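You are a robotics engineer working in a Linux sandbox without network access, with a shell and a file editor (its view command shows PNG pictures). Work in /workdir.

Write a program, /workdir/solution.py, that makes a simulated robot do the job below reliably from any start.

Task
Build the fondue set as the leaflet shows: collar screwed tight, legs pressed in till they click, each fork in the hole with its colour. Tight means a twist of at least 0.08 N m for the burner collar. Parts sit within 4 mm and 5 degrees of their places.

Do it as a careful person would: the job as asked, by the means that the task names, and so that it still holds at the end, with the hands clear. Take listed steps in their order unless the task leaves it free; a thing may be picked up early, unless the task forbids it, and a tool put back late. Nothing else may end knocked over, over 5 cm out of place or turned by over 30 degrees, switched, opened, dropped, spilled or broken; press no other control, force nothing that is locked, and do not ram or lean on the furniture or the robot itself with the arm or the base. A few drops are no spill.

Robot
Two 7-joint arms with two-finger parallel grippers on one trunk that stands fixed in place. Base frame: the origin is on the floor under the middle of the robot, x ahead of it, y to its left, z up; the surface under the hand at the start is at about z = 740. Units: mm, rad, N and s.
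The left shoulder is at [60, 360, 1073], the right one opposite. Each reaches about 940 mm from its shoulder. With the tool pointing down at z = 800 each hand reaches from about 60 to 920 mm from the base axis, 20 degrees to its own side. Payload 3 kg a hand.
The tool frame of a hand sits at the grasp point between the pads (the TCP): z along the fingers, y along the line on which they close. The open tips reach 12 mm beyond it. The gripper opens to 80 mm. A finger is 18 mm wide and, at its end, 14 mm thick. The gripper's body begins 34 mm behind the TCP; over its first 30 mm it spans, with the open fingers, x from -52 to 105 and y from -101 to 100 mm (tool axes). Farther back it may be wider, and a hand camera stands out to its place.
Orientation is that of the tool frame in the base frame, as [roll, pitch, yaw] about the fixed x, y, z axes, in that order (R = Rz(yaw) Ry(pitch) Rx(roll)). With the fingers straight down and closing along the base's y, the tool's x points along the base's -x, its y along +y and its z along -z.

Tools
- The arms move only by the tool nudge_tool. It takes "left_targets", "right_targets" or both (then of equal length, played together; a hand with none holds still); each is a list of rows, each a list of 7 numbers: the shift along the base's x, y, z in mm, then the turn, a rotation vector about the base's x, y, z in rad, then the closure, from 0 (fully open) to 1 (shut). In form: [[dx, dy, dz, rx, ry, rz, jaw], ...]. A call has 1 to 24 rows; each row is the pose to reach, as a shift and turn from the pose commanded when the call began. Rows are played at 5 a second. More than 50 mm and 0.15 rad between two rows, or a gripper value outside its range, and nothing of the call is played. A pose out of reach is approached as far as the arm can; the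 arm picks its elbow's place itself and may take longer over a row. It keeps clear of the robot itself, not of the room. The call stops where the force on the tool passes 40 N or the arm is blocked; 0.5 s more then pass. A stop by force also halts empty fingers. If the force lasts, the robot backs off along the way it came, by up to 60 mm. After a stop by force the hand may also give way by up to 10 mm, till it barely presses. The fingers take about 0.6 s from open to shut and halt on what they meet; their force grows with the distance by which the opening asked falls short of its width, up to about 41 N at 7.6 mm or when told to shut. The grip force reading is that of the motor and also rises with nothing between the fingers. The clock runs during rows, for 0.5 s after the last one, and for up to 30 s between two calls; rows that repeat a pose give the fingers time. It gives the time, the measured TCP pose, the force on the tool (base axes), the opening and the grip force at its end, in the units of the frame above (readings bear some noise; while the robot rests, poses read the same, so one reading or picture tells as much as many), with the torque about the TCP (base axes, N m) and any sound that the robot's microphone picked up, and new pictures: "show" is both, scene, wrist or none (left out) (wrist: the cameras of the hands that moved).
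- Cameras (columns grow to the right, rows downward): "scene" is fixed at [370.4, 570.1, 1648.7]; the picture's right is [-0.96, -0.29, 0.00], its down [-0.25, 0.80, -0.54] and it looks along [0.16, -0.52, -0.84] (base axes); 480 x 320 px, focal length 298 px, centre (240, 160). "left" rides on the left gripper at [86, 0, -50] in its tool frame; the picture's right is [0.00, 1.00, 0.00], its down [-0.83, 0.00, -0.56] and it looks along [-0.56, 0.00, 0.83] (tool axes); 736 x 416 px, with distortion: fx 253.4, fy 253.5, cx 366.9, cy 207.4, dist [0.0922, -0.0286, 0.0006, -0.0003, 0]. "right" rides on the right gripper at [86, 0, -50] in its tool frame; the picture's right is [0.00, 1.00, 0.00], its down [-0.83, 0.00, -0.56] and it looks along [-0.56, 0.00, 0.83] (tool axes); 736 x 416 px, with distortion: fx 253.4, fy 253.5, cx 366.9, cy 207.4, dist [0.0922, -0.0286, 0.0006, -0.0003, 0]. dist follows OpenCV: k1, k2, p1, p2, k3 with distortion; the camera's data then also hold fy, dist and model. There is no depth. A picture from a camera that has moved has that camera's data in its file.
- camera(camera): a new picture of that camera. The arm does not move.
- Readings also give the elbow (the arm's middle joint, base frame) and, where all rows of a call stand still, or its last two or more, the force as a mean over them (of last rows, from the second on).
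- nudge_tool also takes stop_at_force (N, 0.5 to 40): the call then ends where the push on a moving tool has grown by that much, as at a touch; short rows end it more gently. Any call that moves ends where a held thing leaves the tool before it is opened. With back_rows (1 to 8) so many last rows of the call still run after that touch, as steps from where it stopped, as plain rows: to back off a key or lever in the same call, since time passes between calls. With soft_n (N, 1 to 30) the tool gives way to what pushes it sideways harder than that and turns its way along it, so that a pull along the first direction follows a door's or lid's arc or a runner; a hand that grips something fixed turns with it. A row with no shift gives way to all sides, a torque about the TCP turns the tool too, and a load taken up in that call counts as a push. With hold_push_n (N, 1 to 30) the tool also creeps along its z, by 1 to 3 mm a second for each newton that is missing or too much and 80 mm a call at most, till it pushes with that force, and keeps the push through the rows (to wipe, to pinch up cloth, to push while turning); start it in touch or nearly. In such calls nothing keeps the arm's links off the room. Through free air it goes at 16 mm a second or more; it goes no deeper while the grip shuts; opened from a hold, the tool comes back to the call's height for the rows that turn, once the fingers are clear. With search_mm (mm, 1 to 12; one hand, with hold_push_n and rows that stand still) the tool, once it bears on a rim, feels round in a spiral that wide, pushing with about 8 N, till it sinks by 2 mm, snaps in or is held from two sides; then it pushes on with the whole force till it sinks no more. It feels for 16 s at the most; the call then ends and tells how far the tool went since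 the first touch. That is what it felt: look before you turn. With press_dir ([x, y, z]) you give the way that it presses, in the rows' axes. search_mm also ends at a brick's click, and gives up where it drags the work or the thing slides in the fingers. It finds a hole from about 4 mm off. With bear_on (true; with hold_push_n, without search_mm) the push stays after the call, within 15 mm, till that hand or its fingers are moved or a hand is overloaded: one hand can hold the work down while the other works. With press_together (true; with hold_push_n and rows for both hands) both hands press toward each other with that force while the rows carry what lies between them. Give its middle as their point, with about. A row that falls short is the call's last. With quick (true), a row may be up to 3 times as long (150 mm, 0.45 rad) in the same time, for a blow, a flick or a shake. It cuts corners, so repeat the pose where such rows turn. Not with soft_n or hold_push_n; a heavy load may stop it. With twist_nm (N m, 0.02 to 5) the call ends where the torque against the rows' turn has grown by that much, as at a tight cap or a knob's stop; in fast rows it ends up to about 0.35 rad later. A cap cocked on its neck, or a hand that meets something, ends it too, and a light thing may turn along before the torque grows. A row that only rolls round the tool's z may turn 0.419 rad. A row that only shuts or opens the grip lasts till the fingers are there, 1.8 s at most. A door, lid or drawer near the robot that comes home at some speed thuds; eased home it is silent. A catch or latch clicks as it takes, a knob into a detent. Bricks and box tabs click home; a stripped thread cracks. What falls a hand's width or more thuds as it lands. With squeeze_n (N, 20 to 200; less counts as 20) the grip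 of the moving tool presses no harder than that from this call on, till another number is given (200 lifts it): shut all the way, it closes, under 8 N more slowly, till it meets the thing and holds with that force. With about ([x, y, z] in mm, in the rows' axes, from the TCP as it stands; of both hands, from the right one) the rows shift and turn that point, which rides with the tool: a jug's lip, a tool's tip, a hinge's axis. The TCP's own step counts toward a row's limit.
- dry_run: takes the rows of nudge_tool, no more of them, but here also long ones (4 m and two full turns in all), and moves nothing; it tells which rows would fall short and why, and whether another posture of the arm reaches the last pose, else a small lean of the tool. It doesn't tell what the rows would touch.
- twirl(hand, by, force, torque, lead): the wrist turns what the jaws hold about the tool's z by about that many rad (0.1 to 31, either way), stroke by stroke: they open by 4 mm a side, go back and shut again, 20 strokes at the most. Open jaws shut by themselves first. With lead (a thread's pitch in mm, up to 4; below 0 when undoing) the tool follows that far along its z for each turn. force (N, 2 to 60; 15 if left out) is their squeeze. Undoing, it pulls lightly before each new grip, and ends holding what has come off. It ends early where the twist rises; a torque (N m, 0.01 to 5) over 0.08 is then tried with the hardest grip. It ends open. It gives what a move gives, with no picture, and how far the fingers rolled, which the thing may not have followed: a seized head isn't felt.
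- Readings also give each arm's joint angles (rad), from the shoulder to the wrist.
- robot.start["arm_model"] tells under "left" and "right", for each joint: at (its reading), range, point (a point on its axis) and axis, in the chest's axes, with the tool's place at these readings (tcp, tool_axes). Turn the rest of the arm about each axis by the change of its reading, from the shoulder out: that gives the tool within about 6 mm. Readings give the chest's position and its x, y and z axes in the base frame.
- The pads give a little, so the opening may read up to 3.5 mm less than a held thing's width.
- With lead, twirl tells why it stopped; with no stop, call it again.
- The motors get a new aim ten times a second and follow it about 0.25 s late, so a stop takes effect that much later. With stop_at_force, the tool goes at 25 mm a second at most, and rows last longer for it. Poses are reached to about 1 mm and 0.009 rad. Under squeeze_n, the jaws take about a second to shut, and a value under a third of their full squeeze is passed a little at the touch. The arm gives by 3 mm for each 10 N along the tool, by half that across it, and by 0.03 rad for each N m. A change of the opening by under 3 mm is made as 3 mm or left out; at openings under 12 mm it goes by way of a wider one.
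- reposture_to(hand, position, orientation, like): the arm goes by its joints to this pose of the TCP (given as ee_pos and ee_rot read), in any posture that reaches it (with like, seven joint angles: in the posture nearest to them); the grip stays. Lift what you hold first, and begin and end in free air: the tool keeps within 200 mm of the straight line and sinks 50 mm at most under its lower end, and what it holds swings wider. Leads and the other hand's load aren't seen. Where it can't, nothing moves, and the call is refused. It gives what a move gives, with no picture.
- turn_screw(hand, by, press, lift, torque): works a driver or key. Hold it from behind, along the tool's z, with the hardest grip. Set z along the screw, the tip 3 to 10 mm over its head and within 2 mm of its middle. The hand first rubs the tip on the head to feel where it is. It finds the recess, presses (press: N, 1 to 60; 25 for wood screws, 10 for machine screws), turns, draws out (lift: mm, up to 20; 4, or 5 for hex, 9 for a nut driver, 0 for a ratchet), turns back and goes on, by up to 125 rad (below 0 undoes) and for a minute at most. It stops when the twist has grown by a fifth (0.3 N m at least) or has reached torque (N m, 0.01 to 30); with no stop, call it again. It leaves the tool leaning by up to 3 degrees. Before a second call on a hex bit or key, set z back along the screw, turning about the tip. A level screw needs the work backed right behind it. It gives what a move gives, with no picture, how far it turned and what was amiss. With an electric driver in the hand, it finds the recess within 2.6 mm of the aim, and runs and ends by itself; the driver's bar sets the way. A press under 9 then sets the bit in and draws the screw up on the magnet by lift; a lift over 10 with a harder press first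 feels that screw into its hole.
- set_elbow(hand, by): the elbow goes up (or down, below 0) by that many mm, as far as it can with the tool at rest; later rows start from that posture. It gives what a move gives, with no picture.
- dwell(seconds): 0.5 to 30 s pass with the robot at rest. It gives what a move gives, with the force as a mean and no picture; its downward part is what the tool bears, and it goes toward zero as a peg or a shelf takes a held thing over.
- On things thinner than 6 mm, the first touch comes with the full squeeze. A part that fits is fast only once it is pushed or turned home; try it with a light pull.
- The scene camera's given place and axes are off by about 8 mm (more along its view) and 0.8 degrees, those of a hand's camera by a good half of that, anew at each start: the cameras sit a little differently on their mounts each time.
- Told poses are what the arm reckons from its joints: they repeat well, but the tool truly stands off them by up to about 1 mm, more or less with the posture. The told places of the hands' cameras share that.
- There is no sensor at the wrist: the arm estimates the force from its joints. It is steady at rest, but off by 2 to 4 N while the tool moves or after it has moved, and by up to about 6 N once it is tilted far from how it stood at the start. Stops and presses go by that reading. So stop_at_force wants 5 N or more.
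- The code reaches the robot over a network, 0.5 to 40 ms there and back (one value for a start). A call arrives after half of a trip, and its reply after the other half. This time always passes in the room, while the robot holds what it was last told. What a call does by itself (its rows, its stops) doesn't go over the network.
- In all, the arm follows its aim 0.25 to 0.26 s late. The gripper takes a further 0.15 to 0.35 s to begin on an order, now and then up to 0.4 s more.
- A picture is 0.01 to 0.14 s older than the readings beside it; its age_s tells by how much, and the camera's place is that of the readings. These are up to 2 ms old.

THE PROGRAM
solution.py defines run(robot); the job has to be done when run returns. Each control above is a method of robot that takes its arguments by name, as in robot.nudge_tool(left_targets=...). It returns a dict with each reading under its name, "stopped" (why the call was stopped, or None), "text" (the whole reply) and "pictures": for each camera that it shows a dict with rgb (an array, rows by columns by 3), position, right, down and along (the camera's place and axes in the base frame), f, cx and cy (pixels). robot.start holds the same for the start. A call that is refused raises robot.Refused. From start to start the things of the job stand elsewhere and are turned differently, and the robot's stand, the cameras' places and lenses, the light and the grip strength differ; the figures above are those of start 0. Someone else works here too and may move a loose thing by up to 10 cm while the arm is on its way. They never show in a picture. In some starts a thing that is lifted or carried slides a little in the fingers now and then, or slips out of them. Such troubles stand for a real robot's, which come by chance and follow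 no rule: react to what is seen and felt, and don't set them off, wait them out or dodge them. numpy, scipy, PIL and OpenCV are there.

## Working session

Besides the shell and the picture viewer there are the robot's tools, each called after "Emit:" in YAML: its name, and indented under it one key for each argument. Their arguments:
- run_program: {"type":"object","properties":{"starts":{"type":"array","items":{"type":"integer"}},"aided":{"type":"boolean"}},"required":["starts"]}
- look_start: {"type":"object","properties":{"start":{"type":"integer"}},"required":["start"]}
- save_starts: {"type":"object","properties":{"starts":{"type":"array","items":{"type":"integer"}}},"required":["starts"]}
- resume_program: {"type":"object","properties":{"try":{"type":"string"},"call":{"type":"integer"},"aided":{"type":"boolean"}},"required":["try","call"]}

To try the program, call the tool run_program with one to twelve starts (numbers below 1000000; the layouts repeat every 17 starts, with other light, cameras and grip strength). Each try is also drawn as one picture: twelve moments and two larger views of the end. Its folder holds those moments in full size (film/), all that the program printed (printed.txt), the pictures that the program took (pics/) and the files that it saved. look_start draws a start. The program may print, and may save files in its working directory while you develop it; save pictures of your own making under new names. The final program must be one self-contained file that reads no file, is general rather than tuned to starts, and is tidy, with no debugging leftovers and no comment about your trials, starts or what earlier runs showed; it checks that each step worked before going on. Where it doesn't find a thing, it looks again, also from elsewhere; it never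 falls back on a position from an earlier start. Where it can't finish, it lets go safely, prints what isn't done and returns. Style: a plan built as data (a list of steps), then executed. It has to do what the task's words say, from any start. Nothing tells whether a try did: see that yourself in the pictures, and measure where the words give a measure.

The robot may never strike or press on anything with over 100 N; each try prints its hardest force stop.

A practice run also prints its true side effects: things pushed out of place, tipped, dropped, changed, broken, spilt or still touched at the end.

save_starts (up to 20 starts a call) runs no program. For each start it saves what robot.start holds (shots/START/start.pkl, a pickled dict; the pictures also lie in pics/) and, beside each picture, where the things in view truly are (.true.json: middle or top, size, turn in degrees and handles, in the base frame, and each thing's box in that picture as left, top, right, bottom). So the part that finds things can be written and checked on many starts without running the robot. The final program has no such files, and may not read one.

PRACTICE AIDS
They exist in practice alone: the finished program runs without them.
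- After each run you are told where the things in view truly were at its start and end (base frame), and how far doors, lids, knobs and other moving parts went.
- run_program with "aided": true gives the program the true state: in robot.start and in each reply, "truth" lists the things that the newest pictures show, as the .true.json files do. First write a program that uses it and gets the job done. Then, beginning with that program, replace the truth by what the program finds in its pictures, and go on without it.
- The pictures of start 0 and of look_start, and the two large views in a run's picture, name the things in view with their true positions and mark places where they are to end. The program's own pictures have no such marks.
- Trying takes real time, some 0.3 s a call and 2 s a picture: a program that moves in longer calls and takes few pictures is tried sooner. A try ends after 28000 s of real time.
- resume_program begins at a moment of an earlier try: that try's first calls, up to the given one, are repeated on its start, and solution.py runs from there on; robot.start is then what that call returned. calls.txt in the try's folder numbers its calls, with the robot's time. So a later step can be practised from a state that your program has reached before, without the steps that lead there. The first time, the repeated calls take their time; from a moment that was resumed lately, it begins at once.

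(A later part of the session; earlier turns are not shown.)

```bash
cd /workdir; cat src/50_grips.py src/60_skills.py
```

```text
# --------------------------------------------------------------------------------------------- grips

@dataclass(eq=False)
class Grip:
    pose: np.ndarray                # the tool's pose in the part's frame
    width: float                    # of the part between the pads
    opening: float                  # of the fingers on the way in and out
    cost: float


def grips(places, tips, width, spare, yaws=(0,), tilts=(0, 0.3, -0.3), cost=0.0):
    """Grips at each of the places (poses on the part's foot), with the fingertips at the height tips."""
    return [Grip(place @ shift(z=tips + 12 * np.cos(tilt) + 9 * abs(np.sin(tilt))) @ turn(Z, yaw) @ turn(Y, tilt) @ DOWN,
                 width, width + spare, cost + 1.5 * abs(tilt)) for place, yaw, tilt in product(places, yaws, tilts)]


def rim(radius, *degrees):
    """Places on a circle, with their y along the radius."""
    return [turn(Z, np.radians(angle - 90)) @ shift(y=radius) for angle in degrees]


def slant_grips(heights, degrees, cost):
    """Grips on a fork's handle, from along it (0 degrees) to across it; above 0 the camera is on the side of the cap."""
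    return [Grip(shift(z=height) @ turn(Y, np.radians(angle)) @ DOWN @ shift(z=-4), 12.3, 19.3, cost + max(height - 170, 0) / 80)
            for height, angle in product(heights, degrees)]


def lying_grips(heights, tilts, cost, yaws=(0, np.pi)):
    """Grips on a leg or a fork that lies on a top, with the fingertips just clear of that."""
    return [replace(grip, pose=inverse(shift(height, 0, 6.2) @ LYING) @ grip.pose)
            for height, grip in product(heights, grips(MIDDLE, 1.7, 12.4, 14, yaws, tilts, cost))]


MIDDLE, BOTH_WAYS = [np.eye(4)], (0, np.pi)
GRIPS = {
    BURNER: grips(MIDDLE, 15, 53, 16, np.radians([0, 30, -30, 180, 150, -150])),
    CUP: grips(MIDDLE, 25, 44, 16),
    COLLAR: grips(MIDDLE, 11, 58, 16, tilts=(0,)) + grips(MIDDLE, 11, 58, 16, tilts=(0.3, -0.3), cost=20),
    SNUFFER: grips(MIDDLE, 12, 16, 16),
    LEG: grips(MIDDLE, 68, 12.4, 14, tilts=(0, 0.25, -0.25)) + lying_grips((78,), (0, 0.35, -0.35, 0.7, -0.7), 2),
    RING: grips(rim(60, 22.5, 67.5), 2, 32, 14, BOTH_WAYS, (0, 0.15, -0.15)),
    POT: grips(rim(70.5, 45, -45), 52, 3, 16, BOTH_WAYS) + grips(rim(70.5, 67.5, -67.5, 112.5, -112.5, 135, -135, 180), 52, 3, 16, BOTH_WAYS, cost=0.3),
    BOWL: grips(MIDDLE, 25, 56, 12, tilts=(0, 0.3, -0.3, 0.55, -0.55, 0.8, -0.8))
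    + grips(rim(26.4, 90), 27, 3, 12, BOTH_WAYS, cost=0.4),
    RAIL: [grip for x in (0, -20, -40, -55, -70, -85, 40, 55, 70, 85)
           for grip in grips([shift(x)], 24, 44, 14, BOTH_WAYS, (0, 0.35, -0.35, 0.6, -0.6, 0.8, -0.8), abs(x) / 30)],
    # At 74 degrees the hand's camera sees the tines and the hole between the fingers.
    **dict.fromkeys(FORKS.values(), slant_grips((203, 188, 170, 152, 137), (74,), 0) + lying_grips((200, 175, 150), (-0.28,), 0.8, (0,))
                    + slant_grips((200, 145), (105, 90, 60, 45, -90, -70, -50), 3) + lying_grips((200, 150), (0, 0.5, -0.5), 3.5)),
}
GRIPS[RAIL] += [replace(grip, pose=grip.pose @ turn(X, side), cost=grip.cost + 1.5)
                for grip in GRIPS[RAIL] if grip.pose[2, 2] < -0.9 for side in (0.12, -0.12)]
GRIPS = {kind: [grip for grip in choice if cKDTree(kind.skin).query(apply(grip.pose, PALM))[0].min() > 4] for kind, choice in GRIPS.items()}
STANDOFF = 100.0
LEAST_SPARE = 6.0       # by so much the fingers are wider open than the part, where there is no room for more


class Stance:
    """The ways in which an arm might hold a part at one pose: each grip with each turn that leaves the part the same.

    The costs come from the joints at first; the clearance is added only for the ways that get checked.
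    """

    def __init__(self, room, kind, pose, choice, tried=()):
        self.room, self.choice = room, choice
        count = kind.folds or 24
        self.poses = pose @ turn(Z, np.arange(count) * 2 * np.pi / count)
        self.tools = self.poses @ np.array([grip.pose for grip in choice])[:, None]
        self.costs, self.checked = np.full(self.tools.shape[:2], np.inf), set()
        self.postures = np.zeros(self.costs.shape + (2, 7))
        level = (self.tools[..., 2, 2] < 0.15) & (np.abs(self.tools[..., 2, 1]) < 0.13)
        if level.any():
            arm, tools = room.arm, self.tools[level]
            joints, leeway = arm.solve(tools)
            above, leeway_above = arm.track(raised(tools, STANDOFF), joints)
            leeway = np.minimum(leeway, leeway_above + 0.02)
            costs = 5 * np.maximum(0.35 - leeway, 0) + 0.1 * np.abs(joints[:, 6] - (arm.low[6] + arm.high[6]) / 2) - 0.2 * joints[:, 3]
            costs += 0.003 * np.maximum(-arm.side * spot(tools)[:, 1] - 100, 0)
            self.costs[level], self.postures[level] = np.where(leeway > 0.06, costs + 0.6, np.inf), np.stack([joints, above], 1)
        self.costs += [[0.8 * tried.count((room.arm, grip))] for grip in choice]

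    def check(self, way):
        """Adds the clearance to the cost of a way; tells whether that was news."""
        if way in self.checked:
            return False
        self.checked.add(way)
        heights = np.array([3, 12, 35, 65, STANDOFF])
        low, high = self.postures[way]
        skin = hand_skin(self.choice[way[0]].width + LEAST_SPARE)
        gaps = self.room.gaps(raised(self.tools[way], heights), low + np.outer(heights / STANDOFF, high - low), skin, 12)
        clear = gaps.min() >= 2 and apply(self.tools[way], skin)[:, 2].min() > self.room.scene.floor + 0.5
        self.costs[way] += 0.2 * (12 - gaps[1:].min()) + max(4 - gaps.min(), 0) if clear else np.inf
        return True


@dataclass
class Hold:
    """A way to hold a part at a pose."""
    arm: Arm
    grip: Grip
    pose: np.ndarray
    posture: np.ndarray             # of the arm, STANDOFF above that
    cost: float


def cheapest(*stances):
    """The Hold at the first stance whose grip suits all the stances best, or None."""
    first = stances[0]
    while True:
        totals = sum(stance.costs.min(1) for stance in stances) + [grip.cost for grip in first.choice]
        best = np.argmin(totals)
        if np.isinf(totals[best]):
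            return None
        ways = [(best, np.argmin(stance.costs[best])) for stance in stances]
        if not any([stance.check(way) for stance, way in zip(stances, ways)]):
            return Hold(first.room.arm, first.choice[best], first.poses[ways[0][1]], first.postures[ways[0]][1], totals[best])


def best_of(holds):
    return min(filter(None, holds), key=lambda hold: hold.cost, default=None)


def free_spots(scene, thing, wish):
    """Poses in which the thing could rest on a clear part of the table, the nearest to a wished place first."""
    kind = thing.kind
    rest = kind.rests[0] if kind not in (LEG, *FORKS.values()) else kind.rests[1]
    yaws = np.arange(1 if kind.folds != 1 and lean(rest) < 0.1 else 12) * np.pi / 6
    x, y, yaw = (grid.ravel() for grid in np.meshgrid(np.arange(scene.low[0] + 50, 820, 35), np.arange(-560, 600, 35), yaws))
    poses = shift(x, y, scene.level) @ turn(Z, yaw) @ shift(*-apply(rest, [kind.middle])[0, :2]) @ rest
    outline = apply(poses, kind.skin[::1 + len(kind.skin) // 40])
    tree = cKDTree(np.concatenate([other.cloud[::3, :2] for other in scene.others(thing)]))
    gaps = np.minimum(tree.query(outline[..., :2], distance_upper_bound=50)[0], outline[..., 0] - scene.low[0]).min(-1).clip(0, 50)
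    costs = length(np.c_[x, y] - wish[:2]) - 4 * gaps
    return poses[gaps > 22][np.argsort(costs[gaps > 22])]


def plan_carry(scene, thing, goal, later=None):
    """How to take a thing to its goal: (Hold, None), or (Hold, pose on the table) if it has to be set down first.

    With later, the other things as they will stand by then, only such a first move is meant for now.
    """
    def stances(rooms, pose, tried=()):
        return [Stance(room, thing.kind, pose, GRIPS[thing.kind], tried) for room in rooms]

    now, then = ([Room(scene, arm, things, mind_partner=False) for arm in scene.arms]
                 for things in (scene.others(thing), later or scene.others(thing)))
    picks, puts = stances(now, thing.pose, thing.tried), stances(then, goal)
    direct = best_of(map(cheapest, stances(then, thing.pose) if later else picks, puts))
    firsts, lasts = best_of(map(cheapest, picks)), best_of(map(cheapest, puts))
    if not firsts or not lasts:
        raise Trouble(f"no hand can {'put it in place' if firsts else 'take it'}")
    best, stop, worth = direct, None, direct.cost - 1.2 if direct else np.inf
    spots = free_spots(scene, thing, (thing.centre + spot(goal)) / 2 - (80, 0, 0))
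    for tried, index in enumerate(index for index in (np.arange(90) ** 1.6).astype(int) if index < len(spots)):
        if worth < lasts.cost + 0.7 + 0.05 * tried:
            break
        stops = stances(then, spots[index])
        second = best_of(map(cheapest, stops, puts))
        if second and second.cost < worth:
            first = best_of(map(cheapest, picks, stances(now, spots[index]) if later else stops))
            if first and first.cost - firsts.cost < worth:
                best, stop, worth = first, spots[index], max(second.cost, first.cost - firsts.cost)
    if not best:
        raise Trouble("there is no way to carry it")
    return best, stop


# -------------------------------------------------------------------------------------------- skills

def track(scene, thing, views, mm=4.0, least=PRESENT):
    """Refits a thing near where it was, if the views bear that out; returns the guess."""
    guess = scene.fit(views, Guess(thing.kind, thing.pose, (mm, mm, 0.7, 0.005, 0.005, mm / thing.kind.radius)), thing)
    if not guess.refuted(least):
        thing.pose = guess.best
        scene.place_board(scene.board.pose)
    return guess


def find_again(scene, thing):
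    """Searches around the place where a thing was, then all over the table."""
    kind, point, views = thing.kind, np.r_[thing.centre[:2], scene.level + 20], []
    for attempt in range(4):
        reach = 170 if attempt < 3 else 2000
        views += sweep_table(scene) if attempt == 3 else [look_at(scene, nearest_arm(scene, point), point, views[-1:], (280, 340, 400), 1.1)]
        scene.expose(views, thing, allowance=0)
        low, high = np.maximum(point[:2] - reach - kind.radius, scene.low), np.minimum(point[:2] + reach + kind.radius, scene.high)
        found = [each for rest in kind.rests for each in search(views, kind, shift(z=scene.level) @ rest, low, high, 1)]
        merit, pose = max(found, key=lambda each: each[0], default=(0, None))
        if attempt and merit > SURE - 0.04 * attempt:
            thing.pose, thing.lost = pose, False
            scene.place_board(scene.board.pose)
            return
    raise Trouble(f"the {kind.name} cannot be found")


def refresh(scene, view, *known):
    """Refits the loose things near the camera, which may have been nudged."""
    for thing in scene.others(*known):
        if thing.seat is None and thing.kind.outlines and length(thing.centre - spot(view.camera)) < 260:
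            track(scene, thing, [view], 1.5, SURE)


def gauge_grip(scene, arm, views):
    """Measures how the held thing lies in the fingers, where it may have slid down or swung; returns the guess that fits."""
    thing, tool, alone = arm.held, arm.pose, len(views) == 1
    if thing.kind in FORKS.values():
        views = views[1:]       # its own hand's camera sees it end on
        slack = (1.5, 0.7, 1.5, 0.03, 0.025, 0.03) if len(views) > 1 else (1.5, 0.4, 1.5, 0.004, 0.025, 0.004)
    else:
        slack = (2, 0.7, 2, 0.05, 0.04, 0.07) if arm.opening < 8 else (1.5, 0.5, 1.5, 0.012, 0.025, 0.012)
    kept = Guess(thing.kind, thing.pose, np.multiply(slack, (0.3, 1, 0.3, 0.7, 0.3, 0.7) if alone and arm.opening > 8 else 1), frame=tool)
    if alone and thing.kind.awkward:
        return kept
    scene.expose(views, thing)

    def shown(poses):
        return sum(view.edge_support(thing.kind.edges, poses)[1] for view in views)

    def fairness(poses):
        return np.minimum(1, shown(poses) / (shown(thing.pose) + 1e-6))

    drop, swing = (grid.ravel() for grid in np.meshgrid(np.arange(-6, 36, 1.5), np.linspace(-0.4, 0.4, 33) if alone else np.linspace(-1.2, 1.2, 121)))
    poses = tool @ shift(*np.outer(unit(-tool[2, :3] * (1, 0, 1)), drop)) @ turn(Y, swing) @ inverse(arm.grip)
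    moved = Guess(thing.kind, poses[np.argmax(likeness(views, thing.kind, poses, close=True) * fairness(poses))], slack, frame=tool)
    merits = [(scene.fit(views, guess, thing).merit or 0) * fairness(guess.best) - doubt for guess, doubt in ((kept, 0), (moved, 0.1))]
    guess = moved if merits[1] > max(merits[0], PRESENT - 0.05) else kept
    if max(merits) > LIKELY:
        arm.finds_held_at(guess.best)
    else:
        kept.change[:] = 0
    return guess


def widest_opening(scene, thing, hold):
    """The opening of the fingers for the way down to a thing, as wide as its neighbours allow."""
    room, openings = Room(scene, hold.arm, scene.others(thing), False), np.linspace(hold.grip.opening, hold.grip.width + LEAST_SPARE, 5)
    tools = raised(hold.pose @ hold.grip.pose, np.array([3, 12, 35]))
    gaps = np.array([room.distances(apply(tools, hand_skin(opening)), 3.5).min() for opening in openings])
    return openings[np.argmax(gaps > gaps[-1] - 0.1)]


def take_hold(scene, thing, hold):
    """Comes down on a thing, looking at it all the way, and grips it."""
    arm, grip, opening = hold.arm, hold.grip, widest_opening(scene, thing, hold)
    if any(each.held for each in scene.arms):
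        raise Trouble("a hand is not free")
    park(scene, scene.partner(arm))
    thing.pose = planned = hold.pose
    thing.tried.append((arm, grip))
    arm.set_opening(opening)
    travel(scene, arm, raised(planned @ grip.pose, STANDOFF), hold.posture)
    above, least, views = thing.cloud[:, 2].max() - spot(planned @ grip.pose)[2] + 24, PRESENT - 0.07 * thing.doubts, []
    for height in (above, 0, 0):
        views = views[-1:] + [scene.look(arm)]
        gone = track(scene, thing, views[-1:], least=least).refuted(least if height else min(least, ABSENT))
        if gone or length(thing.centre - apply(planned, [thing.kind.middle])[0]) > 10:
            thing.lost, thing.doubts = True, thing.doubts + 1
            raise Trouble("it is not where it was")
        track(scene, thing, views, 1.5)
        goal = raised(thing.pose @ grip.pose, height)
        if height:
            refresh(scene, views[-1], thing)
            arm.move(goal)
        elif length(spot(goal) - spot(arm.pose)) > 1.5:
            over = raised(goal, spot(arm.pose)[2] - spot(goal)[2])
            if length(spot(over) - spot(arm.pose)) > 1.5:
                arm.move(over, 5)
            if arm.feel(goal):
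                thing.lost = True
                raise Trouble("the fingers met something")
    arm.set_opening(0, squeeze_n=20 if thing.kind is CUP else 200)
    if not max(grip.width - 5, 1.5) < arm.opening < grip.width + 4:
        arm.set_opening(opening)
        thing.lost = True
        raise Trouble("the fingers missed it")
    taken = inverse(thing.pose) @ arm.pose
    taken = taken @ shift(y=spot(inverse(taken) @ grip.pose)[1])
    arm.grip = swung(taken, np.cross(taken[:3, 1], unit(grip.pose[:3, 1] * (1, 1, 0))), spot(taken))
    arm.held, arm.least_opening, arm.sounds = thing, max(arm.opening - 8, 1.2), ""


def pick(scene, thing, hold):
    take_hold(scene, thing, hold)
    hold.arm.move(raised(hold.arm.pose, 35), 12)
    view = scene.look(hold.arm)
    gauge_grip(scene, hold.arm, [view])
    refresh(scene, view, thing)


def hold_at(scene, arm, goal):
    """How the arm can put the held thing at a goal as it lies in the fingers, or None."""
    room = Room(scene, arm, scene.others(arm.held), mind_partner=False)
    return cheapest(Stance(room, arm.held.kind, goal, [Grip(arm.grip, arm.opening - 2, arm.opening, 0)]))


def bring_over(scene, arm, goal, height):
    """Carries the held thing to a height above its goal; returns the goal, turned as suits the arm."""
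    hold = hold_at(scene, arm, goal)
    if not hold:
        raise Trouble("it cannot be put there as it lies in the fingers")
    travel(scene, arm, raised(hold.pose @ arm.grip, height), hold.posture)
    return hold.pose


def let_go(arm):
    """Opens the fingers a little and lifts them clear."""
    thing, arm.held = arm.held, None
    if arm.jaw == 1:
        arm.set_opening(arm.opening + (24 if thing.kind in FORKS.values() else 12))
    arm.move(raised(arm.pose, thing.cloud[:, 2].max() - spot(arm.pose)[2] + 60), 15)


def set_down(scene, arm, goal):
    """Puts the held thing on the table."""
    goal = bring_over(scene, arm, goal, 25)
    gauge_grip(scene, arm, [scene.look(arm)])
    arm.move(raised(goal @ arm.grip, 8))
    arm.feel(raised(goal @ arm.grip, -4), 6, 2)
    arm.held.pose, arm.held.tried = goal, []
    let_go(arm)


def put_aside(scene, arm):
    """Frees the hand: puts what it holds on the nearest clear part of the table that it can reach."""
    spots = free_spots(scene, arm.held, arm.held.centre)
    goals = (goal for goal in spots[(np.arange(120) ** 1.5).astype(int) % len(spots)] if hold_at(scene, arm, goal))
    for _, goal in zip(range(3), goals):
        with suppress(Trouble):
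            set_down(scene, arm, goal)
        if not arm.held:
            return


def regain(scene, keep_hold):
    """After a mishap: lifts the hands, frees them unless they are to keep hold, and finds what has been lost."""
    for arm in scene.arms:
        if Room(scene, arm, scene.others(arm.held)).gaps(arm.pose[None], arm.joints[None], moving_skin(arm), 20)[0] < 20:
            for goal in raised(arm.pose, np.array([100, 60, 30])):
                with suppress(Trouble):
                    travel(scene, arm, goal, arm.track(goal[None], arm.joints[None])[0][0])
                    break
    for arm in scene.arms:
        if arm.held and not keep_hold:
            put_aside(scene, arm)
    for thing in scene.things:
        if thing.lost:
            find_again(scene, thing)


def persist(scene, action, *arguments, attempts=8):
    """Does an action, with fresh attempts after mishaps."""
    for attempt in range(attempts):
        try:
            if attempt or any(thing.lost for thing in scene.things) or any(arm.held for arm in scene.arms):
                regain(scene, keep_hold=attempt % 2 == 1)
            return action(scene, *arguments)
        except Trouble as trouble:
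            print(f"mishap: {trouble}")
            if attempt == attempts - 1:
                raise
```

```bash
cd /workdir; cat src/70_job.py; cat dev/hook.py dev/build.sh dev/from.py dev/resume.sh dev/show.sh
```

```text
# ------------------------------------------------------------------------------------------ assembly

@dataclass(eq=False)
class Fitting:
    """Where a part belongs and how it gets there."""
    kind: Kind
    seat: np.ndarray                # the part's place in the board's frame
    entry: float                    # how far above that it is clear of what takes it
    base: tuple = (BOARD,)          # the parts on which it is lined up
    stops: tuple = (-4, 3)          # between which heights above its seat it comes to rest if it has gone in
    fasten: callable = None
    leans: bool = False             # its hole leaves it so much play that it does not stay upright

    def goal(self, scene):
        return scene.board.pose @ self.seat

    def occupant(self, scene):
        return next((thing for thing in scene.built(self.kind) if length(spot(thing.seat) - spot(self.seat)) < 1), None)

    def miss(self, scene, pose):
        """How far a pose is from the seat: sideways, in height and in angle."""
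        off, folds = inverse(self.goal(scene)) @ pose, self.kind.folds
        yaw = np.angle(np.exp(1j * folds * heading(off))) / folds if folds and not self.fasten else 0
        return length(spot(off)[:2]), spot(off)[2], np.hypot(lean(off), yaw)

    def accepts(self, scene, pose):
        sideways, height, angle = self.miss(scene, pose)
        return sideways < 3 + 2 * self.leans and abs(height) < 3 + 2 * self.leans and angle < 0.06 + 0.09 * self.leans


def gauge_base(scene, fitting, views):
    """A guess about the board's pose, as told by the parts on which the fitting builds."""
    board, parts = scene.board, scene.built(*fitting.base)
    edges = [np.c_[apply(part.seat, part.kind.edges[:, :3]), rotate(part.seat, part.kind.edges[:, 3:6]),
                   rotate(part.seat, part.kind.edges[:, 6:9]), part.kind.edges[:, 9:]] for part in parts]
    base = Kind("base", np.concatenate([apply(part.seat, part.kind.skin) for part in parts]), edges,
                [(colour, apply(part.seat, points)) for part in parts for colour, points in part.kind.swatches])
    track(scene, board, views[:1], 2)
    guess = scene.fit(views, Guess(base, board.pose, (1.5, 1.5, 0.7, 0.003, 0.003, 0.01)), *parts)
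    if guess.refuted(LIKELY):
        guess.change[:] = 0
        if len(views) > 2 and track(scene, board, views, least=LIKELY).refuted(LIKELY - 0.1 * board.doubts):
            board.lost, board.doubts = True, board.doubts + 1
            raise Trouble("the board is not where it was")
    return guess


def line_up(scene, arm, fitting, seat, helpings):
    """Brings the held thing just over its seat by eye; returns the seat's pose.

    The other hand lends so many views, and more where the thing or its base is hard to make out.
    """
    thing, helper, goal, views = arm.held, scene.partner(arm), scene.board.pose @ seat, []
    for _ in range(5):
        views = [scene.look(arm)] + [scene.look(helper) for _ in views[1:2]]
        with suppress(Refusal):
            while len(views) <= helpings:
                views.append(look_at(scene, helper, spot(raised(goal, fitting.entry + 12)), views[-1:]))
        for view in views[1:]:
            view.slack = 3 * view.slack
        held, base = gauge_grip(scene, arm, views), gauge_base(scene, fitting, views)
        if held.refuted(LIKELY) or base.refuted(LIKELY):
            if helpings < 2:
                helpings += 1
                continue
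        elif len(views) > 1:
            adjust(views, [held, base], (1.8, 1.3, 1.0))
            arm.finds_held_at(held.best)
        goal = base.best @ seat
        off = inverse(raised(goal, fitting.entry + 7)) @ thing.pose
        if length(spot(off) * (1, 1, 0.5)) < 2.5 and lean(off) < 0.03:
            break
        arm.move(raised(goal @ arm.grip, fitting.entry + 7), 10)
    return goal


TAPS = np.r_[[np.zeros(3)], hoop(1.0, 0, 5), hoop(1.9, 0, 8)][:, :2]       # where the way in is felt for


def insert(scene, arm, fitting):
    """Lines the held thing up over its seat and lowers it by feel; returns the seat, turned as the thing is."""
    thing, (lowest, highest) = arm.held, fitting.stops
    seat = inverse(scene.board.pose) @ bring_over(scene, arm, fitting.goal(scene), fitting.entry + 45)
    for attempt in range(3):
        goal = line_up(scene, arm, fitting, seat, min(thing.kind.awkward + attempt, 2))
        for x, y in TAPS if attempt else TAPS[:6]:
            arm.move(shift(x, y, fitting.entry + 4) @ goal @ arm.grip, 5)
            arm.feel(shift(x, y, -12) @ goal @ arm.grip, 7, 2.5)
            height = spot(thing.pose)[2] - spot(goal)[2]
            if lowest < height < highest:
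                park(scene, scene.partner(arm))
                return seat
            arm.move(raised(arm.pose, max(fitting.entry + 4 - height, 4)), 8)
            if height <= lowest:
                break
    raise Trouble("it does not go in")


def screw_tight(arm):
    """Screws the collar down till the twist stops it twice running."""
    collar, arm.held, stops = arm.held, None, 0
    try:
        for _ in range(5):
            reply = arm.call("twirl", hand=arm.name, by=22, force=20, torque=0.15, lead=3)
            stops = stops + 1 if "twist at the wrist rose" in reply["text"] else 0
            if stops == 2:
                return
        raise Trouble("it does not get tight")
    finally:
        arm.held, arm.jaw = collar, 1 - arm.opening / FULL_OPENING


def press_home(arm):
    """Presses a leg down till it clicks; without a click, a light pull tells whether it is fast."""
    def clicked():
        return "snap" in arm.sounds or "click" in arm.sounds

    arm.stay(8, hold_push_n=30, press_dir=[0, 0, -1])
    if not clicked():
        arm.feel(raised(arm.pose, -26), 38, 2)
    arm.ease_off()
    if not clicked():
        start = arm.pose
        fast = arm.feel(raised(start, 7), 6, 1)
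        arm.feel(start, 6, 2)
        if not fast:
            raise Trouble("it does not click")


def lean_over(scene, arm):
    """Leans a fork toward the side on which its tines leave it the least play, so that it does not topple."""
    aside = arm.pose[:3, 1] * np.sign(arm.pose[:3, 1] @ scene.board.pose[:3, 1])
    arm.move(swung(arm.pose, 0.04 * np.cross(Z, aside), spot(arm.held.pose)), 3)


def confirm(scene, fitting, thing, views):
    """Checks by eye that a thing sits in its place; where the views leave doubt, it adds some from other sides."""
    for extra in range(4):
        if len(views) > fitting.leans:
            track(scene, scene.board, views, 2)
            if fitting.leans:
                guess = Guess(thing.kind, thing.pose, (1, 1, 1.5, 0.06, 0.06, 0.01), frame=raised(thing.pose, fitting.entry / 2))
            else:
                guess = Guess(thing.kind, thing.pose, (2, 2, 2, 0.03, 0.03, 0.16 if fitting.fasten else 0.05))
            present = (scene.fit(views, guess, thing).merit or 0) > PRESENT - 0.03 * extra
            if present and fitting.accepts(scene, guess.best):
                return scene.set_seat(thing, thing.seat @ turn(Z, guess.change[5]))
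        if extra < 3:
            views = views[-2:] + [look_at(scene, nearest_arm(scene, thing.centre), thing.centre, views[-1:] * extra, (200, 260, 330))]
    scene.set_seat(thing, None)
    thing.pose, thing.lost = guess.best, not present
    raise Trouble("it does not sit right")


def fetch(scene, thing, goal):
    """Takes a thing up with a grip that suits its goal, by way of the table if need be; returns the arm."""
    for arm in scene.arms:
        if arm.held is thing:
            return arm
    for _ in range(4):
        hold, stop = plan_carry(scene, thing, goal)
        pick(scene, thing, hold)
        if stop is None:
            return hold.arm
        set_down(scene, hold.arm, stop)
    raise Trouble("no grip suits its place")


def grip_in_place(scene, thing):
    """Grips a thing where it stands; returns the arm."""
    rooms = [Room(scene, arm, scene.others(thing), mind_partner=False) for arm in scene.arms]
    hold = best_of(cheapest(Stance(room, thing.kind, thing.pose, GRIPS[thing.kind], thing.tried)) for room in rooms)
    if not hold:
        raise Trouble("no hand can take it")
    take_hold(scene, thing, hold)
    return hold.arm


def put_in(scene, fitting, thing):
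    """Builds one thing in and checks it. What stands in its place already is at most gripped anew, to be fastened."""
    sideways, height, angle = fitting.miss(scene, thing.pose)
    if thing.seat is not None or not fitting.fasten and fitting.accepts(scene, thing.pose):
        scene.set_seat(thing, fitting.seat)
        return confirm(scene, fitting, thing, [])
    if fitting.fasten and sideways < 3 and height < fitting.stops[1] and angle < 0.08:
        arm, seat = grip_in_place(scene, thing), fitting.seat
    else:
        arm = fetch(scene, thing, fitting.goal(scene))
        seat = insert(scene, arm, fitting)
    try:
        if fitting.fasten:
            if min(length(spot(grip.pose) - spot(arm.grip)) for grip in GRIPS[thing.kind] if not grip.cost) > 8:
                raise Trouble("it needs a better grip")
            fitting.fasten(arm)
        if fitting.leans:
            lean_over(scene, arm)
        scene.set_seat(thing, seat)
    finally:
        if arm.held:
            let_go(arm)
    confirm(scene, fitting, thing, [scene.look(arm)])


def nearest(things, kind, goal):
    return min((thing for thing in things if thing.kind is kind and thing.seat is None), key=lambda thing: length(thing.centre - spot(goal)))


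def build_in(scene, fittings):
    """Builds in the parts of one step; one that fails is tried again after the others."""
    for last_turn in (len(fittings) == 1, True):
        for fitting in fittings:
            if not fitting.occupant(scene):
                with suppress(*[Trouble] * (not last_turn)):
                    persist(scene, put_in, fitting, nearest(scene.things, fitting.kind, fitting.goal(scene)))


def move_closer(scene, thing, goal, built):
    """Moves a thing to where it can still be fetched once the built things stand."""
    hold, stop = plan_carry(scene, thing, goal, built)
    if stop is not None:
        pick(scene, thing, hold)
        set_down(scene, hold.arm, stop)


def bring_near(scene, fittings):
    """Moves those parts of the coming steps to the front that the stand and the pot would bar the way to."""
    later = list(scene.things)
    for fitting in fittings:
        goal = fitting.goal(scene)
        thing = nearest(later, fitting.kind, goal)
        later.remove(thing)
        if fitting.kind in (BOWL, RAIL):
            with suppress(Trouble):
                persist(scene, move_closer, thing, goal, later, attempts=4)
        later.append(Thing(fitting.kind, goal, fitting.seat))


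def look_over(scene, fittings):
    """Checks once more the parts that only lie in their places, and puts right what has come out."""
    views = []
    for point in apply(scene.board.pose, [(0, 145, 90), (0, -100, 40)]):
        for _ in range(2):
            with suppress(Trouble):
                views.append(look_at(scene, nearest_arm(scene, point), point, views[-1:], (260, 330, 400)))
    for fitting in fittings:
        with suppress(Trouble):
            confirm(scene, fitting, fitting.occupant(scene), views)
    build_in(scene, fittings)


# ---------------------------------------------------------------------------------------------- plan

@dataclass
class Step:
    title: str
    action: callable
    fittings: list = ()


LEGS = [Fitting(LEG, shift(x, y, -10), 10, stops=(-4, 5.5), fasten=press_home) for x, y in SOCKETS]
POT_RING = [Fitting(RING, shift(z=85), 12, (LEG,))]
CHEESE_POT = [Fitting(POT, shift(z=94) @ turn(Z, np.radians(-20)), 10, (RING,), (-9, 6))]
BOWLS = [Fitting(BOWL, shift(x, -135, -RECESS_DEPTH), 12) for x in (0, 66, -66)]
FORK_RAIL = [Fitting(RAIL, shift(y=145), 16)]
FORK_SET = [Fitting(FORKS[colour], shift(x, 145, 0), 45, (RAIL,), (-5, 5), leans=True) for colour, x in reversed(RAIL_HOLES.items())]

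PLAN = [
    Step("find the parts", lambda scene, _: survey(scene)),
    Step("set the burner bowl into the board", build_in, [Fitting(BURNER, shift(z=-RECESS_DEPTH), 12)]),
    Step("put the fuel cup into the burner bowl", build_in, [Fitting(CUP, shift(z=-8), 22, (BURNER,))]),
    Step("screw the collar tight", build_in, [Fitting(COLLAR, shift(z=9.5), 16, (BURNER, CUP), (3, 9), screw_tight)]),
    Step("put the snuffer on", build_in, [Fitting(SNUFFER, shift(z=28.5), 7, (COLLAR,))]),
    Step("bring far parts within reach", bring_near, LEGS + POT_RING + CHEESE_POT + BOWLS + FORK_RAIL),
    Step("press the legs in", build_in, LEGS),
    Step("lay the ring on the legs", build_in, POT_RING),
    Step("set the pot on the ring", build_in, CHEESE_POT),
    Step("set the pickle bowls into the board", build_in, BOWLS),
    Step("set the fork rail on its pins", build_in, FORK_RAIL),
    Step("stand each fork in the hole of its colour", build_in, FORK_SET),
    Step("look the set over", look_over, CHEESE_POT + BOWLS + FORK_RAIL + FORK_SET),
]


def withdraw(scene):
    """Leaves the hands empty and clear of the work; what cannot be put aside is lowered till it bears on something."""
    for arm in scene.arms:
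        with suppress(Trouble):
            if arm.held:
                put_aside(scene, arm)
            if arm.held:
                arm.feel(raised(arm.pose, scene.level - arm.held.cloud[:, 2].min() - 5), 6)
                let_go(arm)
    for arm in scene.arms:
        with suppress(Trouble):
            park(scene, arm)


def run(robot):
    scene = Scene(robot)
    for index, step in enumerate(PLAN):
        try:
            step.action(scene, step.fittings)
        except Trouble as trouble:
            print(f"Stopped, because {trouble}. Not done:", "; ".join(step.title for step in PLAN[index:]))
            break
    else:
        print("The fondue set is built.")
    withdraw(scene)


# ---- dev hooks
import pickle, time, re, os, traceback
np.set_printoptions(precision=2, suppress=True, linewidth=220)
KINDS = {k.name: k for k in list(globals().values()) + list(FORKS.values()) if isinstance(k, Kind)}
LOG = dict(n=0, fits=[], states={}, t=0, truth={}); _T0 = time.time()
_logf = open('log.txt', 'w'); _print = print
def say(*a): _print(f'[{LOG["n"]}]', *a, file=_logf, flush=True)
def print(*a): say('!!', *a)
class Proxy:
    def __init__(s, r): s.r = r; s.start = r.start; s.Refused = r.Refused
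    def __getattr__(s, name):
        def call(**k):
            LOG['n'] += 1
            try: rep = getattr(s.r, name)(**k)
            except s.r.Refused as e: say('REFUSED', name, e); raise
            LOG['t'] = rep.get('t', LOG['t'])
            for t in rep.get('truth') or []: LOG['truth'].setdefault(t['name'], []).append((LOG['n'], t))
            if name != 'camera':
                h = k.get('hand') or ('left' if 'left_targets' in k else 'right')
                extra = [l for l in rep['text'].split('\n') if not re.match(r'(t:|left_|right_|chest|stops so far|\w+ joints allow)', l) and l.strip()]
                opts = {a: b for a, b in k.items() if not a.endswith('targets') and a not in ('hand', 'position', 'orientation', 'like')}
                if extra or rep['stopped'] or set(opts) - {'stop_at_force', 'squeeze_n'} or name not in ('nudge_tool', 'reposture_to'):
                    say(' ', name if name != 'nudge_tool' else '', h[0], opts, np.array(rep[h + '_ee_pos']), 'F', np.array(rep[h + '_ft_force']), 'op', rep[h + '_opening'], '|', re.sub(r'; the commanded pose now.*?got|\(\w+ hand\): the force on the tool changed by as much as was asked', '', ' / '.join(extra))[:400])
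            if name != 'camera':
                LOG.setdefault('reads', {})[LOG['n']] = {a: b for a, b in rep.items() if a.startswith(('left_', 'right_'))}
            return rep
        return call
def _state(sc): return dict(level=sc.level, floor=sc.floor, low=sc.low, high=sc.high, things=[(t.kind.name, t.pose, t.seat) for t in sc.things], lost=[t.lost for t in sc.things],
    arms=[(a.mount, a.jaw, sc.things.index(a.held) if a.held in sc.things else None, a.grip, a.least_opening) for a in sc.arms])
def _restore(sc, st):
    sc.level, sc.floor, sc.low, sc.high = st['level'], st['floor'], st['low'], st['high']
    sc.things = [Thing(KINDS[k], p, s) for k, p, s in st['things']]; sc.board = sc.things[0]
    for t, l in zip(sc.things, st.get('lost', ())): t.lost = l
    sc.set_seat(sc.board, np.eye(4))
    for a, (m, j, h, g, l) in zip(sc.arms, st['arms']): a.mount, a.jaw, a.held, a.grip, a.least_opening = m, j, None if h is None else sc.things[h], g, l
_look = Scene.look
def _l(sc, arm):
    v = _look(sc, arm); v.info = dict(n=LOG['n'], hand=arm.name, tool=v.tool, mount=v.mount, arms=[dict(a.readings, pictures=None, text=None, truth=None) for a in sc.arms[:1]][0]); return v
Scene.look = _l
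_fit = Scene.fit
def _f(sc, views, g, *things):
    m = _fit(sc, views, g, *things).merit
    say(f'    fit {g.kind.name} x{len(views)} {-1 if m is None else m:.2f} d', g.change[:3], np.degrees(g.change[3:]).round(1))
    LOG['fits'].append(dict(n=LOG['n'], kind=g.kind.name, edges=g.kind.edges if g.kind is not KINDS.get(g.kind.name) else None, pose=g.pose, best=g.best, slack=g.slack, frame=g.frame, m=m, views=[v.info for v in views], state=_state(sc), things=[sc.things.index(t) for t in things if t in sc.things]))
    return g
Scene.fit = _f
def _wrap(name, before=None, after=None):
    f = globals()[name]
    def g(*a, **k):
        if before: before(*a, **k)
        r = f(*a, **k)
        if after: after(r, *a, **k)
        return r
    globals()[name] = g
def _dump(): pickle.dump(LOG, open('log.pkl', 'wb'))
FITTINGS = [f for st in PLAN if st.action is build_in for f in st.fittings]
def _step(sc, f, *a):
    i = FITTINGS.index(f)
    if i not in LOG['states']: LOG['states'][i] = (LOG['n'], _state(sc)); say(f'=== {i} {f.kind.name} t={LOG["t"]:.0f} real={time.time() - _T0:.0f}'); _dump()
_wrap('put_in', _step)
def _regain(sc, keep_hold): LOG['states'][f'r{LOG["n"]}'] = (LOG['n'], _state(sc)); _dump()
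_wrap('regain', _regain)
_wrap('find_again', None, lambda r, sc, th: say('  found again', th.kind.name, th.centre.round(1), 'lean %.0f' % np.degrees(lean(th.pose))))
_wrap('set_down', lambda sc, arm, g: say('  set down at', apply(g, [arm.held.kind.middle])[0].round()))
_wrap('take_hold', lambda sc, th, h: say('  pick', h.arm.name, th.centre.round(), 'cost %.1f' % h.cost, 'grip', spot(h.grip.pose).round(), 'z', h.grip.pose[:3, 2], 'q', h.posture),
      lambda r, sc, th, h: say('  picked: op', h.arm.opening, 'F', h.arm.reading('ft_force'), 'M', h.arm.reading('moment')))
_wrap('insert', lambda sc, arm, st: say('  insert'), lambda r, sc, arm, st: say('  inserted at', spot(inverse(sc.board.pose @ r) @ arm.held.pose), 'F', arm.reading('ft_force')))
_G = {}
_wrap('gauge_grip', lambda sc, arm, v: _G.update(g=arm.grip), lambda r, sc, arm, v: (lambda d: (length(spot(d)) > 2.5 or length(turn_between(np.eye(4), d)) > 0.04) and say('  GRIP changed', spot(d), np.degrees(turn_between(np.eye(4), d)), 'op', arm.opening))(inverse(arm.grip) @ _G['g']))
_wrap('search', None, lambda r, v, k, *a: say('    search', k.name, len(v), [round(float(m), 2) for m, _ in r]))
_wrap('find', None, lambda r, sc, views, kind, count: say('  found', kind.name, len(views), [apply(p, [kind.middle])[0].round(1).tolist() for p in r]))
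_wrap('calibrate', None, lambda r, *a: say('  calibrated %.2f' % r[0], spot(r[1]), np.degrees(heading(r[1])), [spot(m) for m in r[2].values()]))
def _load(robot, run, i):
    import glob
    L = pickle.load(open(sorted(glob.glob(f'/workdir/runs/{run}*'))[0] + '/log.pkl', 'rb')); n, st = L['states'][i]
    robot.start = LOG['start'] = L.get('start') or pickle.load(open('/workdir/shots/0/start.pkl', 'rb'))
    LOG['n'] = n; sc = Scene(robot); _restore(sc, st); sc.arms[0].readings.update(robot.dwell(seconds=0.5)); return sc
def tr(robot, arm, *names):
    r = robot.camera(camera=arm.name)
    return [(t['name'][-6:], t['centre'], t['yaw'], t['tilt']) for t in r.get('truth', []) if any(n in t['name'] for n in names)]
_run = run
def run(robot):
    LOG['start'] = {k: v for k, v in robot.start.items() if k != 'pictures'}; LOG['start']['pictures'] = {h: {k: v for k, v in p.items() if k != 'rgb'} for h, p in robot.start.get('pictures', {}).items()}
    try: (globals().get('dev_run') or _run)(Proxy(robot))
    except BaseException: e = '\n'.join(l for l in traceback.format_exc().split('\n') if not re.match(r'\s*[~^]+$', l))[-600:]; say(e); _print(e[-300:])
    finally: say(f'END t={LOG["t"]:.0f} real={time.time() - _T0:.0f}'); _dump()
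#!/bin/bash
# usage: build.sh [extra dev files...]
cd /workdir; cat src/*.py "$@" > solution.py; python3 -m py_compile solution.py && wc -l solution.py
def dev_run(robot):
    sc = _load(robot, RUN, FIRST); k = 0
    for step in PLAN[1:]:
        if step.action is build_in:
            some = [f for i, f in enumerate(step.fittings, k) if FIRST <= i < LAST]; k += len(step.fittings)
            if some: build_in(sc, some)
        elif FIRST < 4 < LAST or (step is PLAN[-1] and LAST >= 20): step.action(sc, step.fittings)
    if LAST < 20: _step(sc, FITTINGS[LAST])
    else: withdraw(sc)
#!/bin/bash
# resume.sh RUN FIRST LAST [extra]
cd /workdir; echo "RUN, FIRST, LAST = '$1', $2, $3" > tmp/args.py; dev/build.sh dev/hook.py tmp/args.py dev/from.py $4
python3 -c "
import pickle,glob
print('resume at', pickle.load(open(sorted(glob.glob('runs/$1*'))[0]+'/log.pkl','rb'))['states'][$2][0])"
#!/bin/bash
# show.sh RUN [from call] [to call]: the log without routine pick fits
awk -F'[][]' -v a=${2:-0} -v b=${3:-99999} '/  pick /{p=1} /picked|!!/{p=0} !(p && /  fit / && $0 !~ / 0\.[0-3][0-9] d| -1.00 d/) && (($2>=a && $2<=b) || $0 !~ /^\[/)' $(ls -d /workdir/runs/$1* | head -1)/log.txt | sed -E "s, ?.? stops so far: [0-9]+. the hardest at [0-9]+ N,,g" | grep -vE "[lr] \{\} .* op [0-9.]+ *\|? *$" | sed -E 's/ +/ /g; s/\[ /[/g' | cut -c1-${W:-230}
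```

```bash
cd /workdir; echo; cat dev/replay.py dev/lib.py dev/ed.py dev/tl.py
```

```text
from lib import *
import json
KINDS = {k.name: k for k in list(globals().values()) + list(FORKS.values()) if isinstance(k, Kind)}
class Fake:
    class Refused(Exception): pass
    def __init__(s, n=0): s.start = pickle.load(open(f'/workdir/shots/{n}/start.pkl', 'rb'))
class Run:
    def __init__(s, name):
        s.dir = sorted(glob.glob(f'/workdir/runs/{name}*'))[0]; s.log = pickle.load(open(s.dir + '/log.pkl', 'rb')); s.fits = s.log['fits']
        cams = [int(l.split()[0]) for l in open(s.dir + '/calls.txt') if l.split()[-1] == 'camera']
        pics = sorted((f for f in glob.glob(s.dir + '/pics/*.png') if not os.path.basename(f).startswith('000')), key=lambda f: int(os.path.basename(f).split('_')[0]))
        s.pics = dict(zip(cams[::-1], pics[::-1]))
    def scene(s, st):
        sc = Scene(Fake()); sc.level, sc.floor, sc.low, sc.high = st['level'], st['floor'], st['low'], st['high']
        sc.things = [Thing(KINDS[k], p, q) for k, p, q in st['things']]; sc.board = sc.things[0]
        for a, (m, j, h, g, l) in zip(sc.arms, st['arms']): a.mount, a.jaw, a.held, a.grip, a.least_opening = m, j, None if h is None else sc.things[h], g, l
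        return sc
    def view(s, sc, i):
        f = s.pics[i['n']]; P = json.load(open(f[:-3] + 'json'))
        P['rgb'] = cv2.imread(f)[..., ::-1]; sc.arms[0].readings.update(i['arms'])
        skin = np.concatenate([a.skin() for a in sc.arms])
        return View(P, i['tool'], i['mount'], i['hand'], skin[length(skin - spot(i['tool'] @ i['mount'])) > 45])
    def load(s, n, kind=None, which=0):
        f = [f for f in s.fits if f['n'] == n and (kind is None or kind in f['kind'])][which]; sc = s.scene(f['state']); V = [s.view(sc, i) for i in f['views']]
        things = [sc.things[k] for k in f['things']]; sc.expose(V, *things)
        return f, sc, V, KINDS.get(f['kind']) or Kind('base', np.zeros((1, 3)), [f['edges']]), things
def pic_view(R, n, mounts=None):
    f = R.pics[n]; P = json.load(open(f[:-3] + 'json')); P['rgb'] = cv2.imread(f)[..., ::-1]; hand = 'left' if 'left' in f else 'right'
    sc = Scene(Fake()); arm = sc.arms[hand == 'right']
    cam = shift(*P['position']); cam[:3, :3] = Rotation.from_matrix(np.transpose([P[k] for k in ('right', 'down', 'along')])).as_matrix()
    tool = cam @ inverse(arm.mount); v = View(P, tool, mounts[hand] if mounts else arm.mount, hand, apply(tool, hand_skin(80)[length(hand_skin(80) - spot(arm.mount)) > 45])); v.hide_behind(np.zeros((0, 3)), 10); v.n = n; v.age = P['age_s']
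    return v
if __name__ == '__main__':
    R = Run(sys.argv[1]); ims = []; size = int(os.environ.get('S', 420))
    for a in sys.argv[2:]:
        n, *k = a.split(':'); f, sc, V, kind, th = R.load(int(n), k[0] if k else None, -1)
        for v in V if os.environ.get('ALL') else V[-1:]: ims.append(overlay(v, [(kind, f['best'])], size, pad=int(os.environ.get('PAD', 15)), full=bool(os.environ.get('FULL'))))
    montage('a', ims, min(len(ims), int(os.environ.get('C', 3))))
import sys, glob, pickle, time, os
for _f in sorted(glob.glob('/workdir/src/*.py')):
    exec(compile(open(_f).read(), _f, 'exec'), globals())
np.set_printoptions(precision=2, suppress=True, linewidth=200)
def save(n, im): cv2.imwrite(f'/workdir/tmp/{n}.png', np.ascontiguousarray(im[..., ::-1]))
NOM = np.array([[0, -.8274, -.5616, 86], [1, 0, 0, 0], [0, -.5616, .8274, -50], [0, 0, 0, 1.]])
def P4(p, R):
    M = np.eye(4); M[:3, :3] = R; M[:3, 3] = p; return M
def fingers0(op):
    f = np.r_[box_skin((-10, 0, -6), (10, 14, 12)), box_skin((-10, 4, -20), (10, 20, -6)), box_skin((-10, 6, -36), (10, 26, -20))] + (0, op / 2, 0)
    return np.r_[f, f * (1, -1, 1), box_skin((-22, -101, -60), (22, 101, -34))]
CALS = pickle.load(open('/workdir/dev/cals.pkl', 'rb'))
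def dataset(s, cal=True):
    D, T, A = pickle.load(open(glob.glob(f'/workdir/runs/00[67]_start{s}/data.pkl')[0], 'rb'))
    out = []
    for tag, h, P, pose, op in D:
        e = CALS[s][4:10] if h == 'left' else CALS[s][10:16]
        tool = P4(*pose)
        v = View(P, tool, NOM @ twist(np.r_[e[:3], e[3:] / 100]) if cal else NOM, h, apply(tool, fingers0(op))); v.tag = tag
        v.hide_behind(np.zeros((0, 3)), 10); out.append(v)
    return out, T
def truth_pose(t, table=740):
    n = t['name']; c = np.array(t['centre'], float); yaw = np.radians(t['yaw']); base = shift(c[0], c[1], table)
    if n == 'fondue board': return BOARD, base @ turn(Z, yaw + np.pi / 2) @ shift(z=BOARD_TOP)
    if n == 'burner bowl': return BURNER, base @ turn(Z, yaw + np.pi / 2) @ shift(29.3)
    if n == 'cheese pot': return POT, base @ turn(Z, yaw - np.pi / 2) @ shift(-39.5)
    if n == 'fork rail': return RAIL, base @ turn(Z, yaw + np.pi / 2)
    if n == 'stand leg': return LEG, base @ shift(z=7)
    if 'dipping' in n: return FORKS[n.split()[0]], base @ turn(Z, yaw + np.pi / 2) @ shift(107.5, 0, 20) @ LYING
    k = {'fuel cup': CUP, 'snuffer': SNUFFER, 'pot ring': RING, 'pickle bowl': BOWL, 'burner collar': COLLAR}[n]
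    return k, base @ turn(Z, yaw)
def overlay(view, items, size=300, pad=12, full=False):
    pts = []
    for kind, pose in items:
        _, u, _, seen = view.trace(kind.edges, pose); pts.append(u[seen])
    u = np.concatenate(pts) if pts else np.zeros((0, 2))
    if full or not len(u): lo = np.zeros(2, int); hi = view.size
    else: lo = np.maximum(u.min(0) - pad, 0).astype(int); hi = np.minimum(u.max(0) + pad, view.size).astype(int)
    k = size / max(hi - lo)
    im = np.clip(cv2.resize(view.image[lo[1]:hi[1], lo[0]:hi[0]], None, fx=k, fy=k, interpolation=cv2.INTER_CUBIC), 0, 255).astype(np.uint8)
    for q in (u - lo + .5) * k - .5: cv2.circle(im, tuple(int(v) for v in q * 16), 12, (0, 255, 0), -1, cv2.LINE_AA, 4)
    if full: return np.ascontiguousarray(im[::-1, ::-1])
    o = np.zeros((size, size, 3), np.uint8); o[:im.shape[0], :im.shape[1]] = im[:size, :size]; return np.ascontiguousarray(o[::-1, ::-1])
def montage(name, ims, cols):
    ims = list(ims)
    while len(ims) % cols: ims.append(ims[0] * 0)
    save(name, np.vstack([np.hstack(ims[i:i + cols]) for i in range(0, len(ims), cols)]))
def sub(p, *pairs):
    p = '/workdir/' + p; s = open(p).read()
    for a, b in pairs:
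        assert s.count(a) == 1, (p, a, s.count(a))
        s = s.replace(a, b)
    open(p, 'w').write(s)
def between(p, a, b, new):
    p = '/workdir/' + p; s = open(p).read(); i = s.index(a); j = s.index(b, i + 1) if b else len(s)
    open(p, 'w').write(s[:i] + new + s[j:])
import pickle,glob,sys
L=pickle.load(open(sorted(glob.glob(f'/workdir/runs/{sys.argv[1]}*'))[0]+'/log.pkl','rb')); a,b=(int(sys.argv[3]),int(sys.argv[4])) if len(sys.argv)>3 else (0,1e9)
for k,v in L['truth'].items():
    if any(x in k for x in sys.argv[2].split(',')):
        last=None; o=[]
        for n,t in v:
            s=(*map(int,t['centre']),int(t['yaw']),t['tilt'])
            if s!=last and a<=n<=b: o.append(f'{n}:'+','.join(map(str,s)))
            last=s
        print(k,' '.join(o))
```

```bash
cd /workdir; dev/show.sh 024_start14 305 360 | head -80; ls runs/024_start14 | head -20; ls runs/024_start14/pics | sed -n 1,5p
```

```text
[310] fit leg block x1 0.36 d [-0.18 0.27 0.08] [-0. 0. 0.2]
[315] picked: op 13.0 F [1.4 0.5 -3.3] M [-0.07 -0.04 -0.11]
[316] !! mishap: it slipped out of the fingers
[319] search stand leg 1 [0.43]
[319] search stand leg 1 [0.17]
[323] search stand leg 2 [0.47]
[323] search stand leg 2 [0.28]
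[323] found again stand leg [675.3 -13. 800.8] lean 0
[323] pick right [675. -13. 801.] cost 6.1 grip [10. 0. 78.] z [-0.94 0. -0.34] q [0.85 0.75 -0.09 1.57 -1.26 1.29 -0.87]
[334] fit stand leg x1 0.14 d [0.29 -0.06 0. ] [0. -0. -0.]
[334] !! mishap: it is not where it was
[338] search stand leg 1 [0.55]
[338] search stand leg 1 [0.43]
[341] search stand leg 2 [0.55]
[341] search stand leg 2 [0.4]
[341] found again stand leg [668.6 -104. 800.8] lean 0
[341] pick right [669. -104. 801.] cost 4.3 grip [0. 0. 82.] z [-0.25 0. -0.97] q [0.45 0.46 -0.01 1.83 -0.33 0.79 -1.69]
[350] fit stand leg x1 -1.00 d [0. 0. 0.] [0. 0. 0.]
[350] fit stand leg x1 -1.00 d [0. 0. 0.] [0. 0. 0.]
[352] fit stand leg x1 -1.00 d [0. 0. 0.] [0. 0. 0.]
[352] fit stand leg x2 -1.00 d [0. 0. 0.] [0. 0. 0.]
[357] picked: op 13.0 F [-1.8 -0.5 1.9] M [0.14 -0.24 0.02]
[359] fit stand leg x1 0.26 d [0.02 -0.18 -0.06] [-0.2 0. -0. ]
[359] fit stand leg x1 0.55 d [0.84 -0.1 0.14] [0.1 0.3 0. ]
[359] GRIP changed [2.34 -0.08 -5.67] [0.13 8.88 0.02] op 13.0
[359] fit pickle bowl x1 -1.00 d [0. 0. 0.] [0. 0. 0.]
[359] fit leaflet x1 0.54 d [2.63 -0.04 0.46] [0.1 -0.1 -0.2]
[359] insert
[360] r {} [613.5 -107.6 916.5] F [-0.7 0.7 -9.6] op 12.6 | heard: thud
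calls.txt
film
film.png
log.pkl
log.txt
pics
printed.txt
solution.py
000_left.json
000_left.png
000_right.json
000_right.png
000_scene.json
```

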